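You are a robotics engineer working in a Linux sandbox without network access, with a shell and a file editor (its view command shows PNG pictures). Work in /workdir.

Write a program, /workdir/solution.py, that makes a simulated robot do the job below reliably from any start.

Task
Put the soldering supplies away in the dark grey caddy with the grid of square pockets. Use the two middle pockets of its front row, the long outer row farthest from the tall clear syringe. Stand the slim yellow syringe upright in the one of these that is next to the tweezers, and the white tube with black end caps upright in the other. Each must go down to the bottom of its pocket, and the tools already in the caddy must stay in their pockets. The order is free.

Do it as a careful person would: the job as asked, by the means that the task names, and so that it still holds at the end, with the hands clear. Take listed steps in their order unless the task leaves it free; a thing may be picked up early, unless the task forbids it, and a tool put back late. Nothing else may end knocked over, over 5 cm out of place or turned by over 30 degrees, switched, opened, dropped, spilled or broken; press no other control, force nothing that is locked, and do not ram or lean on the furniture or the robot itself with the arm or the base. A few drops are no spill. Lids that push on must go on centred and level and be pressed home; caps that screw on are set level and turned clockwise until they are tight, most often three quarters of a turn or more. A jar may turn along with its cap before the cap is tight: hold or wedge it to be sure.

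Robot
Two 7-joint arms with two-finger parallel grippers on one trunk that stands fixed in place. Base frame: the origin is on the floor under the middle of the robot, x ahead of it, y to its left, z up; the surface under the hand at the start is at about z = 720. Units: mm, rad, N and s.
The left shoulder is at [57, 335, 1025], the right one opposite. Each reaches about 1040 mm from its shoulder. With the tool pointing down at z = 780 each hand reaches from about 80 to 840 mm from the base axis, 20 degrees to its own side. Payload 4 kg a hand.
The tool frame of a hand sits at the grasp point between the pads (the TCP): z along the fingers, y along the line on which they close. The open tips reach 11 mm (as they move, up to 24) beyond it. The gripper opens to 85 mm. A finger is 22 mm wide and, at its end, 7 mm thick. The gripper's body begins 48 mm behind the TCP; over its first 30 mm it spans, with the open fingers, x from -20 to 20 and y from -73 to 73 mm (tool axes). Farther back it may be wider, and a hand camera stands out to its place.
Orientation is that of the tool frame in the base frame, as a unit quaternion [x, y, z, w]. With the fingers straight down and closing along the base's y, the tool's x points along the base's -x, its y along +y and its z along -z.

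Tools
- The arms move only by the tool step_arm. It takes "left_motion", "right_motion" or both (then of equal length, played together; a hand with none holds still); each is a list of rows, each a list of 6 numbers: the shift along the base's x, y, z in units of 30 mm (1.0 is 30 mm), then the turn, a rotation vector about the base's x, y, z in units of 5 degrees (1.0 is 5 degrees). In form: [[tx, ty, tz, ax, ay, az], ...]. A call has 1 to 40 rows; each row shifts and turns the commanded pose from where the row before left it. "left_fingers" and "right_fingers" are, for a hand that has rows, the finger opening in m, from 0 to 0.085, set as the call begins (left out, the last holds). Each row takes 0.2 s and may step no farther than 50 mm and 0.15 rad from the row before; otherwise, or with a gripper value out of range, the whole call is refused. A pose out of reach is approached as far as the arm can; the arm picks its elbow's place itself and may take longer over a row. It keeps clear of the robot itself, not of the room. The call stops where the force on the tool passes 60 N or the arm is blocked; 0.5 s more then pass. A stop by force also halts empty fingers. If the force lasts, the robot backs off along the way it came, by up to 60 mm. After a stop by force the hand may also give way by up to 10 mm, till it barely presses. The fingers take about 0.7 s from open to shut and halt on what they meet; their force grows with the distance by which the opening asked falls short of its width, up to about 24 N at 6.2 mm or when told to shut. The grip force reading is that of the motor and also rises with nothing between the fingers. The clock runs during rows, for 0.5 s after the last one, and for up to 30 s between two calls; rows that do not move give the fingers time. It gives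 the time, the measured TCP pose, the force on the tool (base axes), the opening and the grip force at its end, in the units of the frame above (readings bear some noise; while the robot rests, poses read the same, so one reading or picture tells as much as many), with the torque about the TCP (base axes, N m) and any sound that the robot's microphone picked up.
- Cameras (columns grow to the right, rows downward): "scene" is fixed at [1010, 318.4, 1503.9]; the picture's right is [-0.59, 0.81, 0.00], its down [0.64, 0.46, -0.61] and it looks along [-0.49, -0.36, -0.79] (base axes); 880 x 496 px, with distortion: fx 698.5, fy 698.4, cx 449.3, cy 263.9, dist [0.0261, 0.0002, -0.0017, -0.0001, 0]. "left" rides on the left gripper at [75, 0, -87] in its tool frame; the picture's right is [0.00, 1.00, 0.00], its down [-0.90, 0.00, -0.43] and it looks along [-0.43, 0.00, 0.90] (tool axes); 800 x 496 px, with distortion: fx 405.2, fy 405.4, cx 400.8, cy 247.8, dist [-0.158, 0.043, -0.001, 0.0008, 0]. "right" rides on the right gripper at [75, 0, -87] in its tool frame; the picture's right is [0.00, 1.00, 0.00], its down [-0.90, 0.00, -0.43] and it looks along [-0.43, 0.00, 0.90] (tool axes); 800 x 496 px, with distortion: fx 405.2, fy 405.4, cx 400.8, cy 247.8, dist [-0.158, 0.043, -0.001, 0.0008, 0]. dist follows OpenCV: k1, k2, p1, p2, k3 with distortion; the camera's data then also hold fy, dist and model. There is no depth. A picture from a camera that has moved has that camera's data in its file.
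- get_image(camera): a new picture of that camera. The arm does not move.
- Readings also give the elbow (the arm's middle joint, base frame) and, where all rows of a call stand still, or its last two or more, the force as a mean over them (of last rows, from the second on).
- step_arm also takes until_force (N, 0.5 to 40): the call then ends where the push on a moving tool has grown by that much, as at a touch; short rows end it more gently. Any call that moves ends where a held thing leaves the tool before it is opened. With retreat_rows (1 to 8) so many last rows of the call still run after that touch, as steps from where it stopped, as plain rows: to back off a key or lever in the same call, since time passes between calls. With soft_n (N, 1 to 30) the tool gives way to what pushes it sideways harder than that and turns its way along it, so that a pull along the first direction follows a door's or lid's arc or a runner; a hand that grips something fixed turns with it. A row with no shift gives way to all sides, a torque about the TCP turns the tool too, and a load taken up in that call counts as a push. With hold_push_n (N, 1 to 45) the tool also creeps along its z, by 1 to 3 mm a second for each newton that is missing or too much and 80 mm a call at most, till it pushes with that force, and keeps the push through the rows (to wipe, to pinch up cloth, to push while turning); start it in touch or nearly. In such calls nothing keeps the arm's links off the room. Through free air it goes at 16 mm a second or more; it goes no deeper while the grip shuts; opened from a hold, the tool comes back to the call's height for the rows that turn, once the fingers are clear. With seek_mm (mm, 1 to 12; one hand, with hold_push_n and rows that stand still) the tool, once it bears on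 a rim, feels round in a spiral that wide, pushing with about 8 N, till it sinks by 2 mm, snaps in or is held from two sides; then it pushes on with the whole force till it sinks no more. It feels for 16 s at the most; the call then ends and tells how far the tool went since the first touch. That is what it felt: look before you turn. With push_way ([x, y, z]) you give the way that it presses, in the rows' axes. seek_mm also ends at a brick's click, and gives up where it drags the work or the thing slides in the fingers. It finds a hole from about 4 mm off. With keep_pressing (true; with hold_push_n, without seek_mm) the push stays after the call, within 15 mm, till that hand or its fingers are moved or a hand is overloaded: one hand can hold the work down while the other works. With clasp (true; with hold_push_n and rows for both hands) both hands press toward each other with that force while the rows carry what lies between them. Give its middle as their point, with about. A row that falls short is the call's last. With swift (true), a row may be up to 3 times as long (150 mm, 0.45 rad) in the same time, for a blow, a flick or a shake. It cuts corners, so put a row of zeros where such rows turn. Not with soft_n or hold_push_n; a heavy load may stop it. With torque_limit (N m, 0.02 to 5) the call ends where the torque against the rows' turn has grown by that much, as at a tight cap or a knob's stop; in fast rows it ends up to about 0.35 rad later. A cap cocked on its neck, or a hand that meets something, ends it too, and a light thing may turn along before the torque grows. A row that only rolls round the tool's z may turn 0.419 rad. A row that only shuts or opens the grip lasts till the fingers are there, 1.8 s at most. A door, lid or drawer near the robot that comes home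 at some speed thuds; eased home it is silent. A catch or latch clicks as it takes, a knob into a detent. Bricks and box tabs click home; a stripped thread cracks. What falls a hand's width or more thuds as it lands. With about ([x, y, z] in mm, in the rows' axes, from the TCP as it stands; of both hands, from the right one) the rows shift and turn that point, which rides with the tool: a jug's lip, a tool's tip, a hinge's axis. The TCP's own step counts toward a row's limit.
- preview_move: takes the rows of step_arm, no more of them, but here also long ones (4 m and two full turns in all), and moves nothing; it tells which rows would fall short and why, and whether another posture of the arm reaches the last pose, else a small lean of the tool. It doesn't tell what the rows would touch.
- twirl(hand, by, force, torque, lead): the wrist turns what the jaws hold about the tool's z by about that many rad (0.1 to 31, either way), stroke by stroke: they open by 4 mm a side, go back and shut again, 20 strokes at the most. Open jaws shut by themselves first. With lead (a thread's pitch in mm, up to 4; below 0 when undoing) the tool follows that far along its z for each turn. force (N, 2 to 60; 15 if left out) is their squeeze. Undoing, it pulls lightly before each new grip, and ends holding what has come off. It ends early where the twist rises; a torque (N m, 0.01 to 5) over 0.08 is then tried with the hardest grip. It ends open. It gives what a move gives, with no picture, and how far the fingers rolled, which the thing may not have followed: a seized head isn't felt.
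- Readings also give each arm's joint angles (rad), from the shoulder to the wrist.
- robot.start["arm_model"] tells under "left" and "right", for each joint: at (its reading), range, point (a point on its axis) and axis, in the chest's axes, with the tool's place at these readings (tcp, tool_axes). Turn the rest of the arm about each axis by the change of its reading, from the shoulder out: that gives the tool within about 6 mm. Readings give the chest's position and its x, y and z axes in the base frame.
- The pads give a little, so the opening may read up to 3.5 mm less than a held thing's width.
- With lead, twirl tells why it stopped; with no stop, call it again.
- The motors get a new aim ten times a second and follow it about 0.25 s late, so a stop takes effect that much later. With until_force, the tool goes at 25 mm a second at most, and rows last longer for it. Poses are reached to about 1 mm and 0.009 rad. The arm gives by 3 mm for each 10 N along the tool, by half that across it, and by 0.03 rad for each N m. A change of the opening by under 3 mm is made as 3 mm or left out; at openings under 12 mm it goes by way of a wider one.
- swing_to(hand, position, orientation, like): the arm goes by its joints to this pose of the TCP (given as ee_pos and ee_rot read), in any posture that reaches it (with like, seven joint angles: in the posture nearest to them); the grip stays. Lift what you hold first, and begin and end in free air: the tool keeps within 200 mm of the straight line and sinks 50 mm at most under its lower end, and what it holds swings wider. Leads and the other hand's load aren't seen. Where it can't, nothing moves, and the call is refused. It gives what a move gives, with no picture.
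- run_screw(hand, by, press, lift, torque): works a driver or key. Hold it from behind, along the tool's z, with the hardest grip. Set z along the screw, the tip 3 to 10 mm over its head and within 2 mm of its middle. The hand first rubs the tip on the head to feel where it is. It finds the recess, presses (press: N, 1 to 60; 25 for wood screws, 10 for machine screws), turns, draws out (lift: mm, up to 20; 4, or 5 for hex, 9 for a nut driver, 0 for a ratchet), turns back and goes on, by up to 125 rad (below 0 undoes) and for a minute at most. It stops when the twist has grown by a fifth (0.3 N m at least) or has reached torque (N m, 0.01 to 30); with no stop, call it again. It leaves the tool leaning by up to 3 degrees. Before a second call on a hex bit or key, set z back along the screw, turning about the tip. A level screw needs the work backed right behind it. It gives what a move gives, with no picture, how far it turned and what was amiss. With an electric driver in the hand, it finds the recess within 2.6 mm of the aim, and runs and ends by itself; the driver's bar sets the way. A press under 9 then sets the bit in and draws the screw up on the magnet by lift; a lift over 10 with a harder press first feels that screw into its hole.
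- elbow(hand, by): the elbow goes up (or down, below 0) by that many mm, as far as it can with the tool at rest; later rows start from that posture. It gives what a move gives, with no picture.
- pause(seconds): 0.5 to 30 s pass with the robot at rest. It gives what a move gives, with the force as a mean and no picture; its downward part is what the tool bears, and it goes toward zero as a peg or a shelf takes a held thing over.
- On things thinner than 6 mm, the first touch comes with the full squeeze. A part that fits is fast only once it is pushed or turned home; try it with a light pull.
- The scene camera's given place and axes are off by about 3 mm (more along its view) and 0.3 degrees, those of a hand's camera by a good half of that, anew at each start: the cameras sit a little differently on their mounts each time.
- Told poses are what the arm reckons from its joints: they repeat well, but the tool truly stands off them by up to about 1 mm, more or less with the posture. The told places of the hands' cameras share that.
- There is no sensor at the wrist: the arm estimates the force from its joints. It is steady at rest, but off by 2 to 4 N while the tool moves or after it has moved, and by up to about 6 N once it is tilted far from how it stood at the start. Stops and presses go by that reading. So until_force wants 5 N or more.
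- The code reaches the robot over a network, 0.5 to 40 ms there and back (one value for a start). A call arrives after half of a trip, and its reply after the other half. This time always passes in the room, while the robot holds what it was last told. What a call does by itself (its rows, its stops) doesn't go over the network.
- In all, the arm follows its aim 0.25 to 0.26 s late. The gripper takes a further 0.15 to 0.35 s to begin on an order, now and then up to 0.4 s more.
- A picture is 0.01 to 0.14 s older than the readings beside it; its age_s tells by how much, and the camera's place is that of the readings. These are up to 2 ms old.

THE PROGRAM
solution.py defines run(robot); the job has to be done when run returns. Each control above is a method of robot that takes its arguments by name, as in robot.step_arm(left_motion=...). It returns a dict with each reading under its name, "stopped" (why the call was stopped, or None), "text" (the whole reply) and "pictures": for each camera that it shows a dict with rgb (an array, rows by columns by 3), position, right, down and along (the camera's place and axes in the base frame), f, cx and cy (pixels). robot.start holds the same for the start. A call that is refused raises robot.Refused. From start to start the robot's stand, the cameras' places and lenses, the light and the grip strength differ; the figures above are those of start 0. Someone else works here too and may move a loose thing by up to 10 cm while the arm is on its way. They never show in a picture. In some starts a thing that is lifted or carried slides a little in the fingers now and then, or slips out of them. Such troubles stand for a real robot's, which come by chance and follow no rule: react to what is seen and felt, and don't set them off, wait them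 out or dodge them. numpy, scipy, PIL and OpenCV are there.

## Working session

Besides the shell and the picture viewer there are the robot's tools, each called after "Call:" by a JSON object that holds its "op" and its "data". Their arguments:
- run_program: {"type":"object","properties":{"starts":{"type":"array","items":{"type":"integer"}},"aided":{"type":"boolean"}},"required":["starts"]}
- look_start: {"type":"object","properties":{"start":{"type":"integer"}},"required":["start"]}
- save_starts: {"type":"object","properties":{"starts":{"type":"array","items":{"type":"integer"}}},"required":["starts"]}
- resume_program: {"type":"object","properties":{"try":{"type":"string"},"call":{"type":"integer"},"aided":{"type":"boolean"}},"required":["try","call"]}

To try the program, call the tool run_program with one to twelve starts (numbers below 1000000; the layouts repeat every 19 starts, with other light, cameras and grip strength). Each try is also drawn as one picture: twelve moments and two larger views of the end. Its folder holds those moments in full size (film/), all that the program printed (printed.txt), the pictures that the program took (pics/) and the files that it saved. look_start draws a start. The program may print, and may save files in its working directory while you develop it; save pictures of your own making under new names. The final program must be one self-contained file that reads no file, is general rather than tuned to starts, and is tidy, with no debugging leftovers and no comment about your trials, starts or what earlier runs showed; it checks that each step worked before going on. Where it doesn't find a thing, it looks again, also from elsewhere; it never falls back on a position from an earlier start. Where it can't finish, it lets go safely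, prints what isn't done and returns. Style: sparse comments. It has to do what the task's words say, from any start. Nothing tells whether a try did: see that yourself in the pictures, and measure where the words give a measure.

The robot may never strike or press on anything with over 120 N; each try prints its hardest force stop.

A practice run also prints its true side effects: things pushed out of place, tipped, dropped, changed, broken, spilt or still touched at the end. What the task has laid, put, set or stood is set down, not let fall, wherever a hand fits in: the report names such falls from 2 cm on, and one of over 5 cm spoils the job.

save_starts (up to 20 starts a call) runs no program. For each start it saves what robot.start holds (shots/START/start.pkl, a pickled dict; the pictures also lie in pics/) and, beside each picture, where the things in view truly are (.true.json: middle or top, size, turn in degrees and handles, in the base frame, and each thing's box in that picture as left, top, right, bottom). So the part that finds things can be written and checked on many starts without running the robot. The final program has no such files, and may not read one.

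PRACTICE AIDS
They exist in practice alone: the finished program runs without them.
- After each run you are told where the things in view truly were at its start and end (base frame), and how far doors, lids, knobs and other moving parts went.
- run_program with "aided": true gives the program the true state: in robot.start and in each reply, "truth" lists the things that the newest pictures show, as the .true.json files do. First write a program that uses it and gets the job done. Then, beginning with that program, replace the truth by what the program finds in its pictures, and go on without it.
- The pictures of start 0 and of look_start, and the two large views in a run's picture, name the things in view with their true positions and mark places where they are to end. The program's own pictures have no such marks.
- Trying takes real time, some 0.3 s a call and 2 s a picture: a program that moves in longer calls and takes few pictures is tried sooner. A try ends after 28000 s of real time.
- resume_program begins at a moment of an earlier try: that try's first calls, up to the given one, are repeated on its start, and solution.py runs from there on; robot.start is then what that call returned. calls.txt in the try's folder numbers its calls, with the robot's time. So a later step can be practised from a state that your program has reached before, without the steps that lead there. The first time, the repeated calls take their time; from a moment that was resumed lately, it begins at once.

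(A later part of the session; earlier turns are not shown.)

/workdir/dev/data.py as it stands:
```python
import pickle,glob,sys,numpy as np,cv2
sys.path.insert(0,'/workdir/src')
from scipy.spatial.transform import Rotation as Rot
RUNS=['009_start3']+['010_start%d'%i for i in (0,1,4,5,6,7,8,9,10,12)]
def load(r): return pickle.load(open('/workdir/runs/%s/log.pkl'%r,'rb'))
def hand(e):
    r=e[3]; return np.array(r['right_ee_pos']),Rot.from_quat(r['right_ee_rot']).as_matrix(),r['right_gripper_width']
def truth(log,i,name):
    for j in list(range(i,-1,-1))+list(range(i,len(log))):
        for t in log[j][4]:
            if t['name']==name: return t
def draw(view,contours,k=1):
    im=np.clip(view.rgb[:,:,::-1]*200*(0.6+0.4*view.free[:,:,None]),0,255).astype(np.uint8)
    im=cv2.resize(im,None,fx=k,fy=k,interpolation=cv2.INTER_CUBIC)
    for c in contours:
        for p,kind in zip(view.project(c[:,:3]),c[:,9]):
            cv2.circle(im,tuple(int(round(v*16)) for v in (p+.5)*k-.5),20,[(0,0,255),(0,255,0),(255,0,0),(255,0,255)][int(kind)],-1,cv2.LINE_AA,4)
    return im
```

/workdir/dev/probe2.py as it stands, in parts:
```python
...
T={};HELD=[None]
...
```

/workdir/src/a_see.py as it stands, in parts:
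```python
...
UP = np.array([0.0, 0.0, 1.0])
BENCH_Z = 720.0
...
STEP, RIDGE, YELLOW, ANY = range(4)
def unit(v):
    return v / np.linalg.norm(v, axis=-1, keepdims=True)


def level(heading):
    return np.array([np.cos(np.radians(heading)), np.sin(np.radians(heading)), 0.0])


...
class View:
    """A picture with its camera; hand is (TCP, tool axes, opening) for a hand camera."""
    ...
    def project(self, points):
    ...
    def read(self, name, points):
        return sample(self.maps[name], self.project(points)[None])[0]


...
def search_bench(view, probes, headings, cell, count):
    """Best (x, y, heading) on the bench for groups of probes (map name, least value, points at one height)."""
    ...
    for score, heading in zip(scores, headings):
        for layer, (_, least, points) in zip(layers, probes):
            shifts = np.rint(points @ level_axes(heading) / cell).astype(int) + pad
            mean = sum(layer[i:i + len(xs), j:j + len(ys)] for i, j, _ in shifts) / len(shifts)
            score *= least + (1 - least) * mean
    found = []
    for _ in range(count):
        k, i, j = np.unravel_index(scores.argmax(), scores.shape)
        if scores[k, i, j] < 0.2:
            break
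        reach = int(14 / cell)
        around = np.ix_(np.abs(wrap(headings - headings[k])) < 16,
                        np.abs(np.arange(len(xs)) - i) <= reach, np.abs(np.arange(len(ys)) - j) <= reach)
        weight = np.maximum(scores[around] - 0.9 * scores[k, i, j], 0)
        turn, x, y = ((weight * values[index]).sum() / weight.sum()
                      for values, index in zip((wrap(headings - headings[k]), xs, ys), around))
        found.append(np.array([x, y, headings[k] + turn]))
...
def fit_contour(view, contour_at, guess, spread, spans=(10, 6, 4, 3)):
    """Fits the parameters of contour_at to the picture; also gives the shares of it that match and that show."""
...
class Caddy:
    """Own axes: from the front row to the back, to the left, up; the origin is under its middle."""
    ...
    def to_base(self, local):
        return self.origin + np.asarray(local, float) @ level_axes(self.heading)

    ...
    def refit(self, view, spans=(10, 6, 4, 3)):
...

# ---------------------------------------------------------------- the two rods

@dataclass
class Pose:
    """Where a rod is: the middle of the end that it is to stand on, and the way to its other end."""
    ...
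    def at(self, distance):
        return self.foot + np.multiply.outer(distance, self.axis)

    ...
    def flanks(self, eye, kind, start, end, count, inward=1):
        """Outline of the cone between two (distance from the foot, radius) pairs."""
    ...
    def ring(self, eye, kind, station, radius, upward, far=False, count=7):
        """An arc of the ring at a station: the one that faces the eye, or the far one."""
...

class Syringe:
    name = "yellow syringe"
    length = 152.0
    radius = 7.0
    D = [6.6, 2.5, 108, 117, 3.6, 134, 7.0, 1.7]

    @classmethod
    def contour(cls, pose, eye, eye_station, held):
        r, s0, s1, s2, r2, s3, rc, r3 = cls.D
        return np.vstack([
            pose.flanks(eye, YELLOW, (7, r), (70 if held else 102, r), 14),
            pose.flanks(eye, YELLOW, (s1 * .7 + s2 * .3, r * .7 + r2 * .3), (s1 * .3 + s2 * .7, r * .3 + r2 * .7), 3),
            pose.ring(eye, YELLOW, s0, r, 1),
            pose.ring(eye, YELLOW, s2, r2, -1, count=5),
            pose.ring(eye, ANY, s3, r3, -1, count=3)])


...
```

View /workdir/my/z.png

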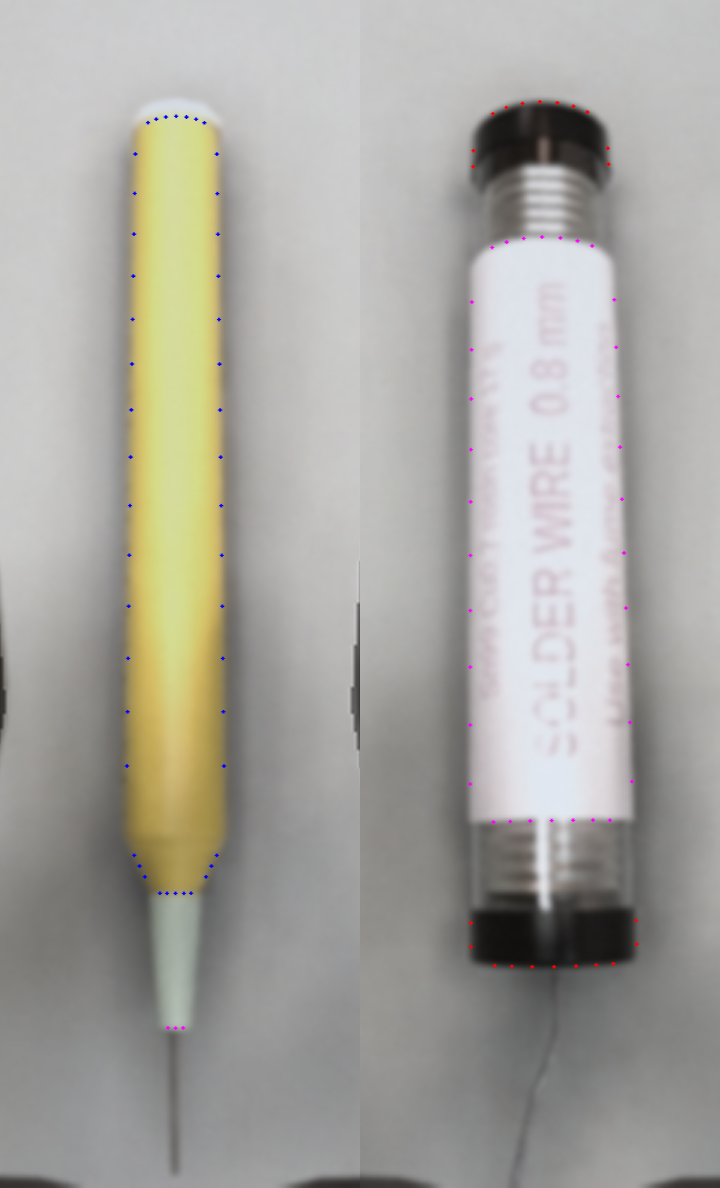

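```bash
cd /workdir && python3 - <<'E'
s=open('src/a_see.py').read()
s=s[:s.index("class Syringe:")]
s=s.replace('''# ---------------------------------------------------------------- the two rods
''','''def find_caddy(view):
    """The caddy's pose from a search of the whole picture, or None."""
    depth, width = Caddy.HALF_DEPTH, Caddy.HALF_WIDTH
    across = np.linspace(8 - width, width - 8, 7)
    probes = [("dark", 0.0, np.array([(x, y, 0) for x in (8 - depth, 0) for y in across])),
              ("dark", 0.0, np.array([(x, y, Caddy.RIMS[0]) for x in (8 - depth, -15, 25) for y in across])),
              ("light", 0.1, np.array([(-depth - 10, y, 0) for y in across]))]
    for side in (-1, 1):
        for z in (0, Caddy.RIMS[0]):
            probes.append(("light", 0.75, np.array([(x, side * (width + 10), z) for x in (-58, -45, -32)])))
    fits = []
    for x, y, heading in search_bench(view, probes, np.arange(-60.0, 61, 6), 5.0, 6):
        caddy = Caddy(np.array([x, y, BENCH_Z]), heading).refit(view, (16, 10))[0]
        fits.append(caddy.refit(view))
    fits = [(matched, caddy) for caddy, matched, shown in fits if matched > 0.6 and shown > 0.5]
    return max(fits, key=lambda fit: fit[0])[1] if fits else None


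# ---------------------------------------------------------------- the two rods
''')
s+='''def strip(stations, offsets, height):
    return np.array([(s, offset, height) for s in stations for offset in offsets], float)


class Syringe:
    """Stands on its flat end. Stations are counted from there."""
    name = "yellow syringe"
    length = 152.0
    radius = 7.0
    middle = 59.0
    probes = [("yellow", 0.0, strip(range(-52, 0, 10), [0], radius)),
              ("yellow", 0.0, strip(range(2, 53, 10), [0], radius)),
              ("plain", 0.0, strip([-40, 0, 40], [-18, 18], radius)),
              ("plain", 0.0, strip([-70, 70], [0], radius))]

    @staticmethod
    def contour(pose, eye, eye_station, held):
        return np.vstack([pose.flanks(eye, YELLOW, (7, 6.5), (72 if held else 102, 6.5), 10),
                          pose.flanks(eye, YELLOW, (111.8, 5.4), (114.8, 4.0), 3),
                          pose.ring(eye, YELLOW, 2.5, 6.5, 1),
                          pose.ring(eye, YELLOW, 117, 2.9, -1, count=5),
                          pose.ring(eye, ANY, 134, 1.4, -1, count=3)])


class Tube:
    """Stands on the cap without the wire, which is the one farther from the label."""
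    name = "white tube"
    length = 123.0
    radius = 11.0
    middle = 61.5
    probes = [("black", 0.0, strip([-59, -56], [-4, 4], radius)),
              ("black", 0.0, strip([56, 59], [-4, 4], radius)),
              ("white", 0.0, strip(range(-30, 31, 10), [0], radius)),
              ("light", 0.3, strip([-58], [-22, 22], radius)),
              ("light", 0.3, strip([58], [-22, 22], radius))]

    @staticmethod
    def contour(pose, eye, eye_station, held):
        label = ANY if held else STEP
        return np.vstack([pose.flanks(eye, label, (29, 10.8), (72 if held else 100, 10.8), 10),
                          pose.ring(eye, label, 23.6, 10.8, 1),
                          pose.ring(eye, label, 105.1, 10.8, -1),
                          pose.ring(eye, STEP, 0, 10.8, -1, far=eye_station < 0),
                          pose.ring(eye, STEP, 122.8, 10.8, 1, far=eye_station > 122.8),
                          pose.flanks(eye, STEP, (2, 10.8), (5, 10.8), 2, inward=-1),
                          pose.flanks(eye, STEP, (118, 10.8), (121, 10.8), 2, inward=-1)])


def fit_lying(view, rod, x, y, heading):
    def pose_at(values):
        axis = unit(level(values[3]) + np.radians(values[4]) * UP)
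        return Pose(values[:3] - rod.middle * axis, axis)

    guess = np.array([x, y, BENCH_Z + rod.radius, heading, 0])
    station = (view.eye - pose_at(guess).foot) @ level(heading)
    span = int(np.clip(2200 / np.linalg.norm(view.eye - guess[:3]), 6, 16))
    values, matched, shown = fit_contour(view, lambda v: rod.contour(pose_at(v), view.eye, station, False),
                                         guess, [8, 8, 1.0, 8, 0.7], (span, 5, 3))
    return pose_at(values), matched, shown


def find_lying(view, rod):
    """The pose of a rod that lies on the bench, or None."""
    fits = [fit_lying(view, rod, x, y, heading + flip)
            for x, y, heading in search_bench(view, rod.probes, np.arange(0.0, 180, 4), 2.5, 4) for flip in (0, 180)]
    find_lying.fits = fits
    fits = [(matched, pose) for pose, matched, shown in fits if matched > 0.55 and shown > 0.7]
    return max(fits, key=lambda fit: fit[0])[1] if fits else None


def find_held(view, rod, expected, grip_station, closing):
    """The pose of the rod in the fingers, which may have slid or swung about the line on which they close."""
    normal = np.cross(closing, expected.axis)

    def pose_at(values):
        slide, aside, out, swing, skew = values
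        axis = unit(expected.axis + np.tan(np.radians(swing)) * normal + np.radians(skew) * closing)
        return Pose(expected.at(grip_station) + aside * closing + out * normal - (grip_station + slide) * axis, axis)

    fits = [fit_contour(view, lambda v: rod.contour(pose_at(v), view.eye, grip_station, True),
                        [slide, 0, 0, swing, 0], [10, 3, 3, 10, 1], (12, 6, 3))
            for slide, swing in find_held.starts]
    find_held.fits = fits
    values, matched, _ = max(fits, key=lambda fit: fit[1])
    return pose_at(values) if matched > 0.5 else None
find_held.starts=[(0,0)]
'''
open('src/a_see.py','w').write(s)
E
cat > dev/t_find.py <<'E'
from data import *
from a_see import *
import time,json
np.set_printoptions(precision=1,suppress=True,linewidth=220)
def rod(v,cls,t,h):
    t0=time.time(); p=find_lying(v,cls); dt=time.time()-t0
    if t is None: return 'n/a' if p is None else 'FALSE?'
    c=np.array(t['centre'])
    good=[m for q,m,s in find_lying.fits if np.linalg.norm(q.at(cls.length/2)-c)<12 and q.axis@level(h)>.9]
    flip=[m for q,m,s in find_lying.fits if np.linalg.norm(q.at(cls.middle)-c)<30 and q.axis@level(h)<-.9]
    other=[m for q,m,s in find_lying.fits if np.linalg.norm(q.at(cls.middle)-c)>30]
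    return '%s %.2f/%.2f/%.2f'%('NONE' if p is None else '%4.1f'%np.linalg.norm(p.at(cls.length/2)-c)+('' if p.axis@level(h)>.9 else 'FLIP'),max(good+[0]),max(flip+[0]),max(other+[0]))
def cad(v,t):
    c=find_caddy(v)
    return 'NONE' if c is None else '%.1f'%np.linalg.norm(c.origin-np.array(t['centre'])+[0,0,50])
for r in RUNS:
    log=load(r); V={i:View(log[i][2],hand(log[i])) for i in (0,1,2,4,10,11,13,14,15,17,23)}
    print(r[4:],'C',[cad(V[i],truth(log,i,'tweezer caddy')) for i in (0,4,14,17,23)],'S',[rod(V[i],Syringe,truth(log,i,'flux syringe'),-90) for i in (0,1,2)])
    print('      T',[rod(V[i],Tube,truth(log,i,'solder wire tube'),-38 if i<13 else -100) for i in (0,4,10,11,13,14,15)])
t0=time.time();find_caddy(V[0]);t1=time.time();find_lying(V[0],Tube);print(t1-t0,time.time()-t1)
for s in range(19):
    st=pickle.load(open('shots/%d/start.pkl'%s,'rb')); T={}
    for f in glob.glob('shots/%d/pics/*.true.json'%s):
        d=json.load(open(f)); 
        for t in (d if isinstance(d,list) else d['things']): T[t['name']]=t
    out=[]
    for cam in ('right','left','scene'):
        v=View(st['pictures'][cam],None if cam=='scene' else (np.array(st[cam+'_ee_pos']),Rot.from_quat(st[cam+'_ee_rot']).as_matrix(),85))
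        out.append('%s S %s T %s'%(cad(v,T['tweezer caddy']),rod(v,Syringe,T.get('flux syringe'),-90),rod(v,Tube,T.get('solder wire tube'),-38)))
    print(s,' | '.join(out))
E
python3 dev/t_find.py
```

```text
start3 C ['1.0', '0.6', '3.3', '0.6', '1.5'] S [' 1.5 1.00/0.61/0.49', ' 2.5 1.00/0.61/0.51', ' 2.3 1.00/0.56/0.49']
      T [' 1.8 0.97/0.71/0.36', ' 2.1 0.91/0.68/0.40', ' 1.9 1.00/0.72/0.33', 'NONE 0.00/0.21/0.40', ' 2.8 0.83/0.68/0.13', ' 1.9 1.00/0.76/0.30', ' 2.3 1.00/0.76/0.19']
start0 C ['1.9', '1.5', '32.4', '2.0', '1.7'] S [' 2.0 1.00/0.61/0.51', ' 1.0 1.00/0.68/0.51', ' 1.0 1.00/0.68/0.51']
      T [' 1.5 0.98/0.73/0.37', ' 2.2 0.97/0.71/0.22', ' 4.1 0.88/0.72/0.44', ' 6.3FLIP 0.50/0.70/0.27', ' 6.2FLIP 0.72/0.75/0.23', ' 1.3 1.00/0.81/0.18', ' 1.4 1.00/0.78/0.26']
start1 C ['1.8', '2.0', '1.3', '1.7', '1.7'] S [' 2.3 1.00/0.61/0.44', ' 0.7 1.00/0.68/0.51', ' 0.6 1.00/0.68/0.51']
      T [' 1.3 0.98/0.73/0.45', ' 1.7 0.96/0.72/0.32', ' 3.2 0.88/0.74/0.38', ' 1.0 0.96/0.77/0.25', ' 5.1FLIP 0.71/0.79/0.24', ' 0.7 1.00/0.81/0.25', ' 1.0 1.00/0.76/0.24']
start4 C ['2.7', '3.3', '2.0', '2.9', '3.3'] S [' 1.2 1.00/0.61/0.44', ' 2.2 1.00/0.68/0.50', ' 2.0 1.00/0.68/0.46']
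      T [' 6.0FLIP 0.55/0.73/0.43', ' 3.7 0.90/0.66/0.45', ' 5.1 0.80/0.74/0.33', ' 7.1FLIP 0.67/0.73/0.50', ' 5.5FLIP 0.65/0.74/0.16', ' 2.0 1.00/0.79/0.21', ' 2.4 1.00/0.76/0.14']
start5 C ['3.9', '3.6', 'NONE', '3.6', '3.8'] S [' 2.9 1.00/0.61/0.51', ' 1.3 1.00/0.66/0.51', ' 2.4 1.00/0.63/0.51']
      T [' 4.2 0.98/0.55/0.32', ' 4.4 0.93/0.70/0.23', ' 2.0 0.88/0.71/0.45', 'NONE 0.00/0.19/0.30', ' 4.4FLIP 0.72/0.77/0.20', ' 2.0 1.00/0.79/0.21', ' 2.8 1.00/0.75/0.14']
start6 C ['1.1', '1.1', '31.0', '1.4', '1.6'] S [' 1.1 1.00/0.61/0.51', ' 1.8 1.00/0.68/0.51', ' 1.5 1.00/0.68/0.51']
      T [' 1.8 0.98/0.73/0.39', ' 1.9 0.95/0.71/0.55', ' 3.9 0.86/0.62/0.35', ' 5.6FLIP 0.62/0.73/0.26', ' 3.9 0.71/0.67/0.23', ' 1.8 1.00/0.80/0.22', ' 1.7 1.00/0.77/0.22']
start7 C ['2.5', '2.2', '3.5', '2.1', '2.1'] S [' 1.6 1.00/0.61/0.49', ' 2.4 1.00/0.66/0.51', ' 2.9 1.00/0.56/0.51']
      T [' 3.0 0.98/0.73/0.35', ' 3.2 0.92/0.68/0.43', ' 1.6 0.88/0.72/0.39', 'NONE 0.00/0.16/0.27', ' 1.9FLIP 0.70/0.75/0.17', ' 2.6 1.00/0.76/0.27', ' 3.2 1.00/0.78/0.23']
start8 C ['1.6', '1.5', 'NONE', '1.4', '1.7'] S [' 1.6 1.00/0.61/0.46', ' 1.6 1.00/0.63/0.51', ' 1.7 1.00/0.56/0.44']
      T [' 1.7 0.98/0.73/0.30', ' 2.7 0.96/0.72/0.45', ' 3.1 0.88/0.72/0.41', ' 4.3 0.72/0.71/0.21', ' 4.3FLIP 0.71/0.73/0.16', ' 1.2 1.00/0.77/0.19', ' 1.0 1.00/0.75/0.20']
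start9 C ['4.0', '4.8', '30.0', '4.7', '5.0'] S [' 1.6 1.00/0.71/0.46', ' 2.4 1.00/0.68/0.49', ' 2.8 1.00/0.68/0.42']
      T [' 2.0 0.96/0.72/0.43', ' 2.2 0.88/0.66/0.46', ' 3.0 0.94/0.61/0.48', ' 7.7FLIP 0.59/0.69/0.33', ' 7.6FLIP 0.47/0.73/0.27', ' 2.6 1.00/0.76/0.14', ' 2.9 1.00/0.82/0.21']
start10 C ['2.2', '2.4', '2.8', '2.8', '2.9'] S [' 1.9 1.00/0.61/0.44', ' 0.8 1.00/0.56/0.51', ' 1.4 1.00/0.56/0.51']
      T [' 3.1 0.98/0.72/0.34', ' 3.9 0.92/0.70/0.50', ' 1.4 0.94/0.70/0.40', ' 4.4FLIP 0.70/0.73/0.23', ' 4.6 0.67/0.66/0.18', ' 1.2 1.00/0.79/0.19', ' 1.7 1.00/0.75/0.22']
start12 C ['4.0', '4.1', '31.8', '3.7', '3.6'] S [' 2.4 1.00/0.62/0.51', ' 2.5 1.00/0.66/0.51', ' 2.9 1.00/0.56/0.42']
      T [' 4.6 0.98/0.74/0.35', ' 5.1 0.94/0.73/0.29', ' 2.0 0.86/0.71/0.38', 'NONE 0.00/0.10/0.26', 'NONE 0.00/0.00/0.25', ' 3.1 1.00/0.80/0.21', ' 3.2 1.00/0.78/0.20']
0.06497621536254883 0.1376051902770996Traceback (most recent call last):
  File "/workdir/dev/t_find.py", line 29, in <module>
    out.append('%s S %s T %s'%(cad(v,T['tweezer caddy']),rod(v,Syringe,T.get('flux syringe'),-90),rod(v,Tube,T.get('solder wire tube'),-38)))
                                     ~^^^^^^^^^^^^^^^^^
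KeyError: 'tweezer caddy'
```

```bash
cd /workdir && cat > dev/t3.py <<'E'
from data import *
from a_see import *
ims=[]
for r,i in (('010_start4',0),('010_start4',11),('010_start4',13),('010_start12',11),('010_start12',13),('010_start9',13)):
    log=load(r); v=View(log[i][2],hand(log[i])); t=truth(log,i,'solder wire tube'); h=-38 if i<13 else -100
    find_lying(v,Tube); c=np.array(t['centre'])
    print(r,i,[ (x-[c[0],c[1],h+180]).round() for x in search_bench(v,Tube.probes,np.arange(0.,180,4),2.5,4)])
    p,m,s=fit_lying(v,Tube,c[0],c[1],h); print(m,fit_lying(v,Tube,c[0],c[1],h+180)[1])
    im=draw(v,[Tube.contour(p,v.eye,(v.eye-p.foot)@p.axis,False)],2); u=int(v.project(c)[0]*2)
    ims.append(im[:800,u-140:u+140])
cv2.imwrite('my/z.png',np.hstack(ims))
E
python3 dev/t3.py; ls shots/3/pics; head -c 300 shots/3/pics/*scene.true.json
```

```text
010_start4 0 [array([285., 338., -98.]), array([-26., 100., -70.]), array([284., 324., -83.]), array([ 9., -5.,  3.])]
0.9743922097342355 0.7142857142857143
010_start4 11 [array([ 224., -192.,  -86.]), array([ 4., -7., -2.]), array([-27.,  85., -70.]), array([ 194., -130.,   18.])]
0.9261720521109444 0.7252024923052106
010_start4 13 [array([-2., -4.,  0.]), array([64., 31., 76.]), array([-68., -46.,  80.]), array([25.,  0., 26.])]
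0.9710209710257394 0.7532586370195661
010_start12 11 [array([ 8., 21., 26.]), array([-27.,  86., -71.]), array([-14.,  90., -82.]), array([ -92.,    3., -107.])]
0.9538591929844448 0.7571345056806292
010_start12 13 [array([62., 47., 91.]), array([-54.,  45., -68.]), array([-63., -46.,  73.]), array([-54.,  66.,  90.])]
0.9767397471836635 0.798445292881557
010_start9 13 [array([ 2., -7.,  0.]), array([-51.,  36., -62.]), array([61., 42., 88.]), array([-48.,  65.,  88.])]
0.9656813485281808 0.7725951331002372
000_left.json
000_left.png
000_left.true.json
000_right.json
000_right.png
000_right.true.json
000_scene.json
000_scene.png
000_scene.true.json
{"time_s": 0.0, "things": [{"name": "flux syringe", "centre": [660.0, 174.0, 727.0], "size": [14.0, 14.0, 152.0], "yaw": 0.0, "tilt": 90, "foot_top_z": [720.0, 734.0], "box": [423, 363, 445, 469]}, {"name": "tweezer caddy first pocket", "top": [774.0, 115.0, 724.0], "size": [28.0, 28.0], "yaw": -90.
```

View /workdir/my/z.png

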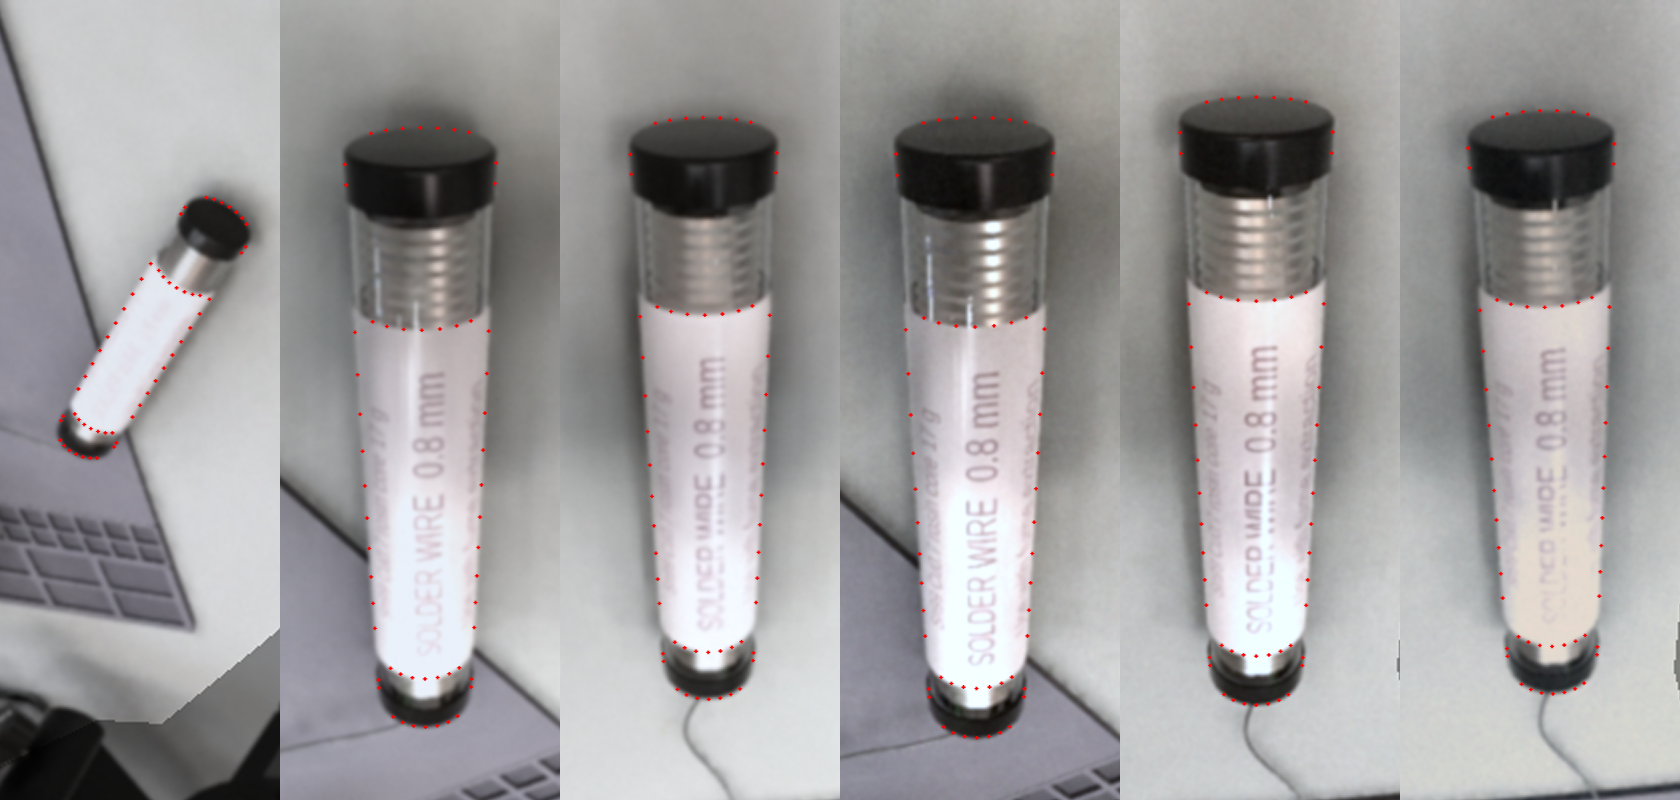

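```bash
cd /workdir && python3 - <<'E'
s=open('src/a_see.py').read()
old=s[s.index('    probes = [("black", 0.0'):s.index('    @staticmethod\n    def contour(pose, eye, eye_station, held):\n        label')]
s=s.replace(old,'''    probes = [("black", 0.0, strip([-59, -57], [-4, 4], 21)),
              ("black", 0.0, strip([57, 59], [-4, 4], 21)),
              ("white", 0.0, strip(range(-30, 31, 10), [0], 21)),
              ("light", 0.2, strip([-58], [-22, 22], radius)),
              ("light", 0.2, strip([58], [-22, 22], radius)),
              ("light", 0.4, strip([-82, 82], [0], radius))]

''')
s=s.replace('''    fits = [fit_lying(view, rod, x, y, heading + flip)
            for x, y, heading in search_bench(view, rod.probes, np.arange(0.0, 180, 4), 2.5, 4) for flip in (0, 180)]
''','''    fits = [fit_lying(view, rod, *(np.array([x, y]) + shift * level(heading)[:2]), heading + flip)
            for x, y, heading in search_bench(view, rod.probes, np.arange(0.0, 180, 4), 2.5, 4)
            for flip in (0, 180) for shift in (0, -5, 5)]
''').replace("if scores[k, i, j] < 0.2:","if scores[k, i, j] < 0.1:")
s=s.replace('''        fits.append(caddy.refit(view))
''','''        for shift in (0, -Caddy.PITCH, Caddy.PITCH):
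            fits.append(Caddy(caddy.to_base([0, shift, 0]), caddy.heading).refit(view))
''')
open('src/a_see.py','w').write(s)
s=open('dev/t_find.py').read()
s=s.replace("T['tweezer caddy'])","dict(centre=np.array(T['flux syringe']['centre'])+[160,-74,43]))")
open('dev/t_find.py','w').write(s)
E
python3 dev/t_find.py | sed "s/'//g; s/0\.\([0-9][0-9]\)/.\1/g"
```

```text
start3 C [1.0, 0.6, 3.3, 0.6, 1.5] S [ 1.5 1.00/.61/.51,  2.5 1.00/.68/.51,  2.3 1.00/.66/.51]
      T [ 1.8 .97/.71/.38,  1.8 .91/.74/.22,  1.9 1.00/.75/.23,  1.3 .94/.71/.36,  2.9 .95/.75/.23,  2.0 1.00/.76/.20,  2.3 1.00/.76/.27]
start0 C [1.9, 1.5, 1.7, 2.0, 1.7] S [ 2.0 1.00/.61/.51,  1.0 1.00/.68/.51,  1.0 1.00/.68/.51]
      T [ 1.3 .98/.73/.28,  1.9 .97/.74/.39,  1.0 .99/.82/.26,  1.2 .96/.75/.27,  1.3 .98/.79/.19,  1.3 1.00/.81/.30,  1.4 1.00/.79/.32]
start1 C [1.8, 2.0, 1.3, 1.7, 1.7] S [ 2.3 1.00/.63/.51,  0.7 1.00/.68/.51,  0.6 1.00/.68/.51]
      T [ 1.2 .98/.73/.35,  1.4 .96/.74/.26,  0.9 .99/.77/.47,  1.0 .96/.77/.31,  1.4 .97/.80/.18,  0.7 1.00/.81/.26,  1.0 1.00/.77/.27]
start4 C [2.7, 3.3, 2.0, 2.9, 3.3] S [ 1.2 1.00/.63/.49,  2.2 1.00/.73/.51,  2.0 1.00/.68/.46]
      T [ 2.4 .97/.72/.30,  3.5 .90/.73/.14,  2.2 .92/.75/.37,  2.1 .93/.73/.35,  1.3 .97/.75/.13,  2.0 1.00/.79/.30,  2.4 1.00/.77/.20]
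start5 C [3.9, 3.6, NONE, 3.6, 3.8] S [ 2.9 1.00/.61/.51,  1.3 1.00/.66/.51,  2.4 1.00/.63/.51]
      T [ 4.3 .98/.73/.32,  4.3 .93/.74/.36,  2.0 .96/.80/.28,  2.6 .95/.75/.24,  2.3 .97/.80/.20,  2.0 1.00/.79/.26,  2.8 1.00/.76/.23]
start6 C [1.1, 1.1, 1.8, 1.4, 1.6] S [ 1.1 1.00/.61/.51,  1.8 1.00/.73/.51,  1.5 1.00/.68/.51]
      T [ 1.7 .98/.73/.34,  1.8 .95/.73/.34,  1.6 .97/.77/.21,  1.3 .96/.77/.40,  1.7 .97/.80/.22,  1.8 1.00/.80/.32,  1.7 1.00/.77/.31]
start7 C [2.5, 2.2, 3.5, 2.1, 2.1] S [ 1.6 1.00/.63/.51,  2.4 1.00/.71/.51,  2.9 1.00/.63/.51]
      T [ 3.0 .98/.73/.29,  3.2 .92/.73/.22,  1.9 .98/.80/.34,  2.7 .96/.77/.39,  4.0 .96/.79/.18,  2.6 1.00/.76/.27,  3.2 1.00/.80/.24]
start8 C [1.6, 1.5, NONE, 1.4, 1.7] S [ 1.6 1.00/.61/.51,  1.6 1.00/.63/.53,  1.7 1.00/.66/.51]
      T [ 1.6 .98/.73/.38,  2.2 .96/.73/.28,  1.2 .99/.77/.29,  1.7 .96/.77/.14,  2.2 .97/.79/.14,  1.2 1.00/.77/.27,  1.0 1.00/.76/.22]
start9 C [4.0, 4.8, 3.4, 4.7, 5.0] S [ 1.6 1.00/.71/.51,  2.4 1.00/.71/.51,  2.8 1.00/.68/.49]
      T [ 2.0 .96/.72/.29,  1.9 .88/.73/.28,  2.9 .94/.63/.35,  3.9 .94/.73/.37,  4.1 .97/.77/.23,  2.6 1.00/.78/.27,  2.9 1.00/.82/.28]
start10 C [2.2, 2.4, 2.8, 2.8, 2.9] S [ 1.9 1.00/.63/.51,  0.8 1.00/.66/.51,  1.4 1.00/.66/.51]
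      T [ 3.1 .98/.72/.33,  4.0 .92/.73/.22,  1.4 .96/.79/.29,  2.1 .92/.73/.30,  1.5 .97/.77/.14,  1.2 1.00/.79/.29,  1.7 1.00/.75/.22]
start12 C [4.0, 4.1, 3.3, 3.7, 3.6] S [ 2.4 1.00/.62/.51,  2.5 1.00/.68/.51,  2.9 1.00/.65/.51]
      T [ 4.6 .98/.74/.36,  4.9 .91/.49/.42,  2.2 .95/.77/.33,  3.5 .95/.76/.27,  3.5 .98/.80/.18,  3.1 1.00/.80/.29,  3.2 1.00/.78/.31]
.12238860130310059 .3445744514465332
0 NONE S NONE .00/.00/.00 T NONE .34/.19/.34 | NONE S  0.5 1.00/.78/.53 T  4.6 .93/.73/.27 | NONE S  3.6 .97/.93/.54 T  5.1 1.00/.74/.48
1 NONE S  3.8 1.00/.74/.56 T  2.2 1.00/.74/.31 | NONE S  1.0 1.00/.80/.58 T  2.1 .94/.82/.35 | 3.5 S  3.0 1.00/.78/.56 T  7.2 .98/.75/.44
2 NONE S NONE .00/.91/.00 T  2.8 1.00/.73/.36 | NONE S NONE 1.00/.86/.62 T NONE .96/.89/.33 | 3.7 S  3.8 1.00/.80/.54 T  4.8 .97/.76/.34
3 NONE S NONE .00/.00/.00 T  2.4 .96/.48/.27 | NONE S  4.3 .93/.80/.61 T NONE .00/.00/.36 | 3.9 S  3.6 1.00/.76/.51 T  5.4 .96/.86/.34
4 NONE S  1.9 1.00/.80/.56 T  1.9 .99/.71/.23 | NONE S  1.9 .95/.71/.64 T  4.1 .86/.71/.38 | 4.7 S  3.5 1.00/.75/.00 T  8.3 .97/.83/.28
5 NONE S  1.7 1.00/.78/.56 T  2.4 1.00/.74/.54 | NONE S 30.5FLIP 1.00/.83/.64 T NONE .00/.55/.38 | 3.7 S  1.1 1.00/.80/.52 T  7.6 .96/.71/.37
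6 NONE S  1.0 1.00/.80/.59 T  1.8 1.00/.72/.58 | 1.9 S  1.0 .94/.88/.55 T NONE .00/.00/.40 | NONE S  4.7 .97/.88/.56 T  2.9 1.00/.75/.33
7 NONE S  1.3 1.00/.76/.61 T  2.0 1.00/.75/.32 | NONE S  2.0 1.00/.77/.51 T NONE .00/.00/.25 | 8.9 S  6.5 1.00/.77/.52 T 10.2 .98/.72/.41
8 NONE S  3.5 1.00/.76/.56 T  2.6 .98/.71/.26 | 2.2 S  1.4 .99/.88/.56 T NONE .00/.00/.41 | 7.0 S  6.6 1.00/.79/.63 T  6.8 1.00/.82/.41
9 NONE S 31.2FLIP 1.00/.90/.65 T  4.0 .99/.72/.31 | NONE S  1.4 .96/.85/.61 T NONE .00/.00/.42 | NONE S  1.3 .95/.80/.61 T  2.5 1.00/.73/.44
10 NONE S  4.0 1.00/.76/.63 T  1.5 1.00/.74/.57 | NONE S  1.5 1.00/.76/.52 T NONE .00/.00/.33 | 3.6 S  2.8 .96/.86/.58 T  7.6 .92/.75/.42
11 NONE S  2.8 .98/.85/.55 T  2.1 .99/.71/.36 | NONE S NONE .99/.73/.52 T NONE .56/.59/.46 | 4.8 S  3.0 1.00/.80/.57 T  5.0 .96/.78/.41
12 NONE S  0.9 1.00/.80/.56 T  2.6 1.00/.77/.27 | 3.3 S  0.9 1.00/.80/.54 T NONE .00/.00/.35 | 3.9 S  2.9 .99/.75/.52 T  6.1 .92/.86/.44
13 NONE S  2.7 1.00/.78/.59 T  1.9 1.00/.79/.27 | NONE S  2.0 1.00/.80/.59 T  2.2 .92/.84/.38 | 3.1 S  3.8 1.00/.80/.57 T  6.8 .98/.84/.32
14 NONE S  1.1 1.00/.82/.61 T  2.1 1.00/.76/.38 | 2.8 S  3.7 .99/.90/.58 T NONE .00/.00/.44 | 7.1 S  8.9 .98/.85/.76 T  7.9 .95/.66/.31
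15 NONE S  4.0 1.00/.76/.56 T  2.9 1.00/.72/.29 | NONE S  4.1 1.00/.73/.51 T  6.8 .92/.76/.35 | 3.7 S  3.3 1.00/.79/.44 T  2.7 .98/.73/.41
16 NONE S  3.0 .99/.95/.72 T  2.4 1.00/.74/.27 | NONE S  4.5 1.00/.80/.59 T NONE .90/.71/.32 | 6.0 S  5.2 .99/.82/.44 T  8.5 .98/.84/.43
17 NONE S  5.2 .98/.80/.60 T  3.9 1.00/.75/.50 | NONE S 34.1FLIP 1.00/.80/.67 T NONE .00/.67/.45 | 3.2 S  5.6 1.00/.78/.68 T  2.0 1.00/.75/.63
18 NONE S  2.0 .97/.98/.00 T  2.0 1.00/.73/.28 | NONE S 33.9FLIP 1.00/.83/.65 T NONE .00/.00/.33 | NONE S  2.2 .99/.93/.59 T  2.0 1.00/.74/.34
```

```bash
cd /workdir && cat > dev/t_held.py <<'E'
from data import *
from a_see import *
import time
np.set_printoptions(precision=1,suppress=True,linewidth=220)
M=pickle.load(open('dev/mounts.pkl','rb'))
find_held.starts=[(0,0)]+[(a,b) for a in (-14,-7,0,7,14) for b in (-24,-16,-8,0,8,16,24)]
for r in RUNS:
    log=load(r)
    for cls,name,i0,h in ((Syringe,'flux syringe',3,-90),(Tube,'solder wire tube',16,-100)):
        p0,R0,_=hand(log[i0]); c=np.array(truth(log,i0-1,name)['centre']); foot=(c-level(h)*cls.length/2-p0)@R0; ax=level(h)@R0
        out=[]
        for i in (i0,i0+1,i0+2):
            v=View(log[i][2],hand(log[i])); m=M[r]
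            v.eye=v.eye+m[:3]@v.axes; v.axes=Rot.from_rotvec(np.radians(m[3:])).as_matrix()@v.axes
            p,R,_=hand(log[i]); t0=time.time()
            f=find_held(v,cls,Pose(p+R@foot,R@ax),94,R[:,1]); dt=time.time()-t0; t=truth(log,i,name)
            best=max(find_held.fits,key=lambda f:f[1])
            alt=max([0]+[g[1] for g in find_held.fits if abs(g[0][3]-best[0][3])>1.5])
            out.append('%s sw%5.1f t%d m%.2f/%.2f'%(f.at(cls.length/2)-t['centre'],best[0][3],t['tilt'],best[1],alt))
        print(r[4:].ljust(8),' | '.join(out))
print(dt)
E
python3 dev/t_held.py
```

```text
start3   [1.6 0.3 0.7] sw  0.4 t90 m0.95/0.63 | [-0.6 -0.4 -0.2] sw -4.6 t4 m0.95/0.90 | [-2.2 -0.5 -0.2] sw -5.6 t4 m0.93/0.79
start3   [ 2.1 -0.9  0.7] sw -0.7 t90 m0.95/0.73 | [ 0.3 -0.5  0.1] sw -0.8 t179 m0.96/0.73 | [-0.6 -0.1  0.8] sw  3.1 t179 m0.75/0.66
start0   [-1.4  0.4  0.2] sw -0.0 t90 m0.99/0.52 | [-0.6 -0.2 -0.5] sw  0.0 t1 m1.00/0.83 | [-0.5 -0.2 -0. ] sw -0.5 t1 m0.96/0.80
start0   [-1.5  0.4 -0.5] sw -0.1 t90 m0.95/0.72 | [-0.4  0.   0.7] sw -0.7 t179 m1.00/0.77 | [-0.7 -0.3 -0.1] sw -1.0 t179 m0.86/0.80
start1   [-1.1  0.7 -0.1] sw -0.1 t90 m0.95/0.57 | [-0.8 -0.1 -0.5] sw  0.1 t0 m1.00/0.82 | [-0.8 -0.8  0.2] sw -0.8 t0 m0.97/0.81
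start1   [-1.5  0.7 -0.3] sw -0.2 t90 m0.96/0.75 | [-0.4 -0.4  0.2] sw -0.8 t180 m0.96/0.75 | [ 0.2 -0.3  0.3] sw -0.7 t180 m0.90/0.70
start4   [-0.3  0.4  1.2] sw -0.2 t90 m0.94/0.76 | [-0.3 -0.4 -0. ] sw -0.0 t0 m0.99/0.93 | [-1.9 -0.2 -0. ] sw -1.4 t1 m0.93/0.79
start4   [0.1 0.6 0.6] sw -0.3 t90 m0.94/0.79 | [-0.7 -0.4  0.3] sw -0.6 t179 m0.96/0.68 | [-0.  -0.5  0.1] sw -0.4 t179 m0.89/0.75
start5   [ 1.3 -0.1  0.2] sw -0.1 t90 m0.96/0.55 | [-0.5  0.3 -0.3] sw -0.1 t0 m0.98/0.80 | [ 0.4 -0.4 -0.1] sw  0.0 t0 m0.97/0.82
start5   [ 0.9 -1.3 -0.1] sw -0.4 t90 m0.97/0.68 | [-0.2  0.1  0.4] sw -0.6 t179 m0.98/0.67 | [0.1 0.4 0. ] sw -0.5 t179 m0.92/0.75
start6   [ 0.4 -0.2  0. ] sw  0.0 t90 m0.97/0.61 | [-1.1 -0.  -0.6] sw -0.6 t0 m0.99/0.82 | [-0.7 -0.2  0.3] sw -0.3 t0 m0.96/0.93
start6   [ 0.5 -1.2  0.1] sw -0.5 t90 m0.99/0.83 | [-0.5 -0.1 -0.1] sw -0.5 t179 m0.96/0.74 | [-0.1 -0.2  0. ] sw -0.7 t179 m0.93/0.75
start7   [-0.   1.1  1. ] sw -0.2 t90 m0.96/0.79 | [-0.6 -0.2 -0.4] sw -0.2 t0 m0.99/0.82 | [-2.8 -0.3 -0.3] sw -2.3 t0 m0.93/0.79
start7   [0.  0.8 0.6] sw -0.3 t90 m0.93/0.80 | [-0.1 -0.2  0.4] sw -0.6 t179 m0.95/0.74 | [ 0.1 -0.2  0.7] sw -0.7 t179 m0.89/0.66
start8   [-0.7  1.1  0.5] sw  0.4 t90 m0.99/0.69 | [-0.  -0.5 -0.2] sw -0.1 t0 m0.99/0.81 | [-0.9  0.  -0. ] sw -0.7 t0 m0.95/0.81
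start8   [-0.9  1.   0.5] sw -0.2 t90 m0.96/0.82 | [-0.4 -0.5  0.5] sw -0.5 t179 m0.98/0.70 | [-0.7 -0.3  0.4] sw -0.9 t180 m0.90/0.75
start9   [ 2.6 -1.2  0.5] sw -0.6 t90 m0.97/0.85 | [ 0.2 -0.5 -0.6] sw -0.3 t0 m0.99/0.82 | [-1.8  0.3 -0.7] sw -1.4 t0 m0.94/0.81
start9   [ 1.7 -2.2  0.3] sw -0.3 t90 m0.94/0.74 | [-0.5  0.4 -0.4] sw -0.4 t179 m0.96/0.68 | [ 0.3  0.2 -0.1] sw -0.6 t179 m0.90/0.79
start10  [ 0.7 -1.2 -0.6] sw -0.2 t90 m0.97/0.67 | [-0.1 -0.2  0.3] sw -0.1 t1 m1.00/0.93 | [-1.8 -0.8  0.1] sw -1.4 t1 m0.93/0.82
start10  [ 0.8 -2.5 -1. ] sw -0.5 t90 m0.92/0.68 | [-0.8 -0.2  0.2] sw -0.6 t179 m0.96/0.70 | [-0.5 -0.2  0.2] sw -0.8 t179 m0.88/0.67
start12  [-1.  -0.3 -0.4] sw -0.1 t90 m0.95/0.78 | [-0.3 -0.1  0.3] sw -2.9 t3 m1.00/0.93 | [-0.3 -0.1 -0.5] sw -3.5 t3 m0.97/0.86
start12  [-1.2 -0.8 -0.4] sw -0.9 t90 m0.97/0.80 | [-1.6 -0.   0.6] sw -8.2 t173 m0.95/0.68 | [-0.8 -0.5  0.8] sw -7.8 t173 m0.88/0.60
0.5196497440338135
```

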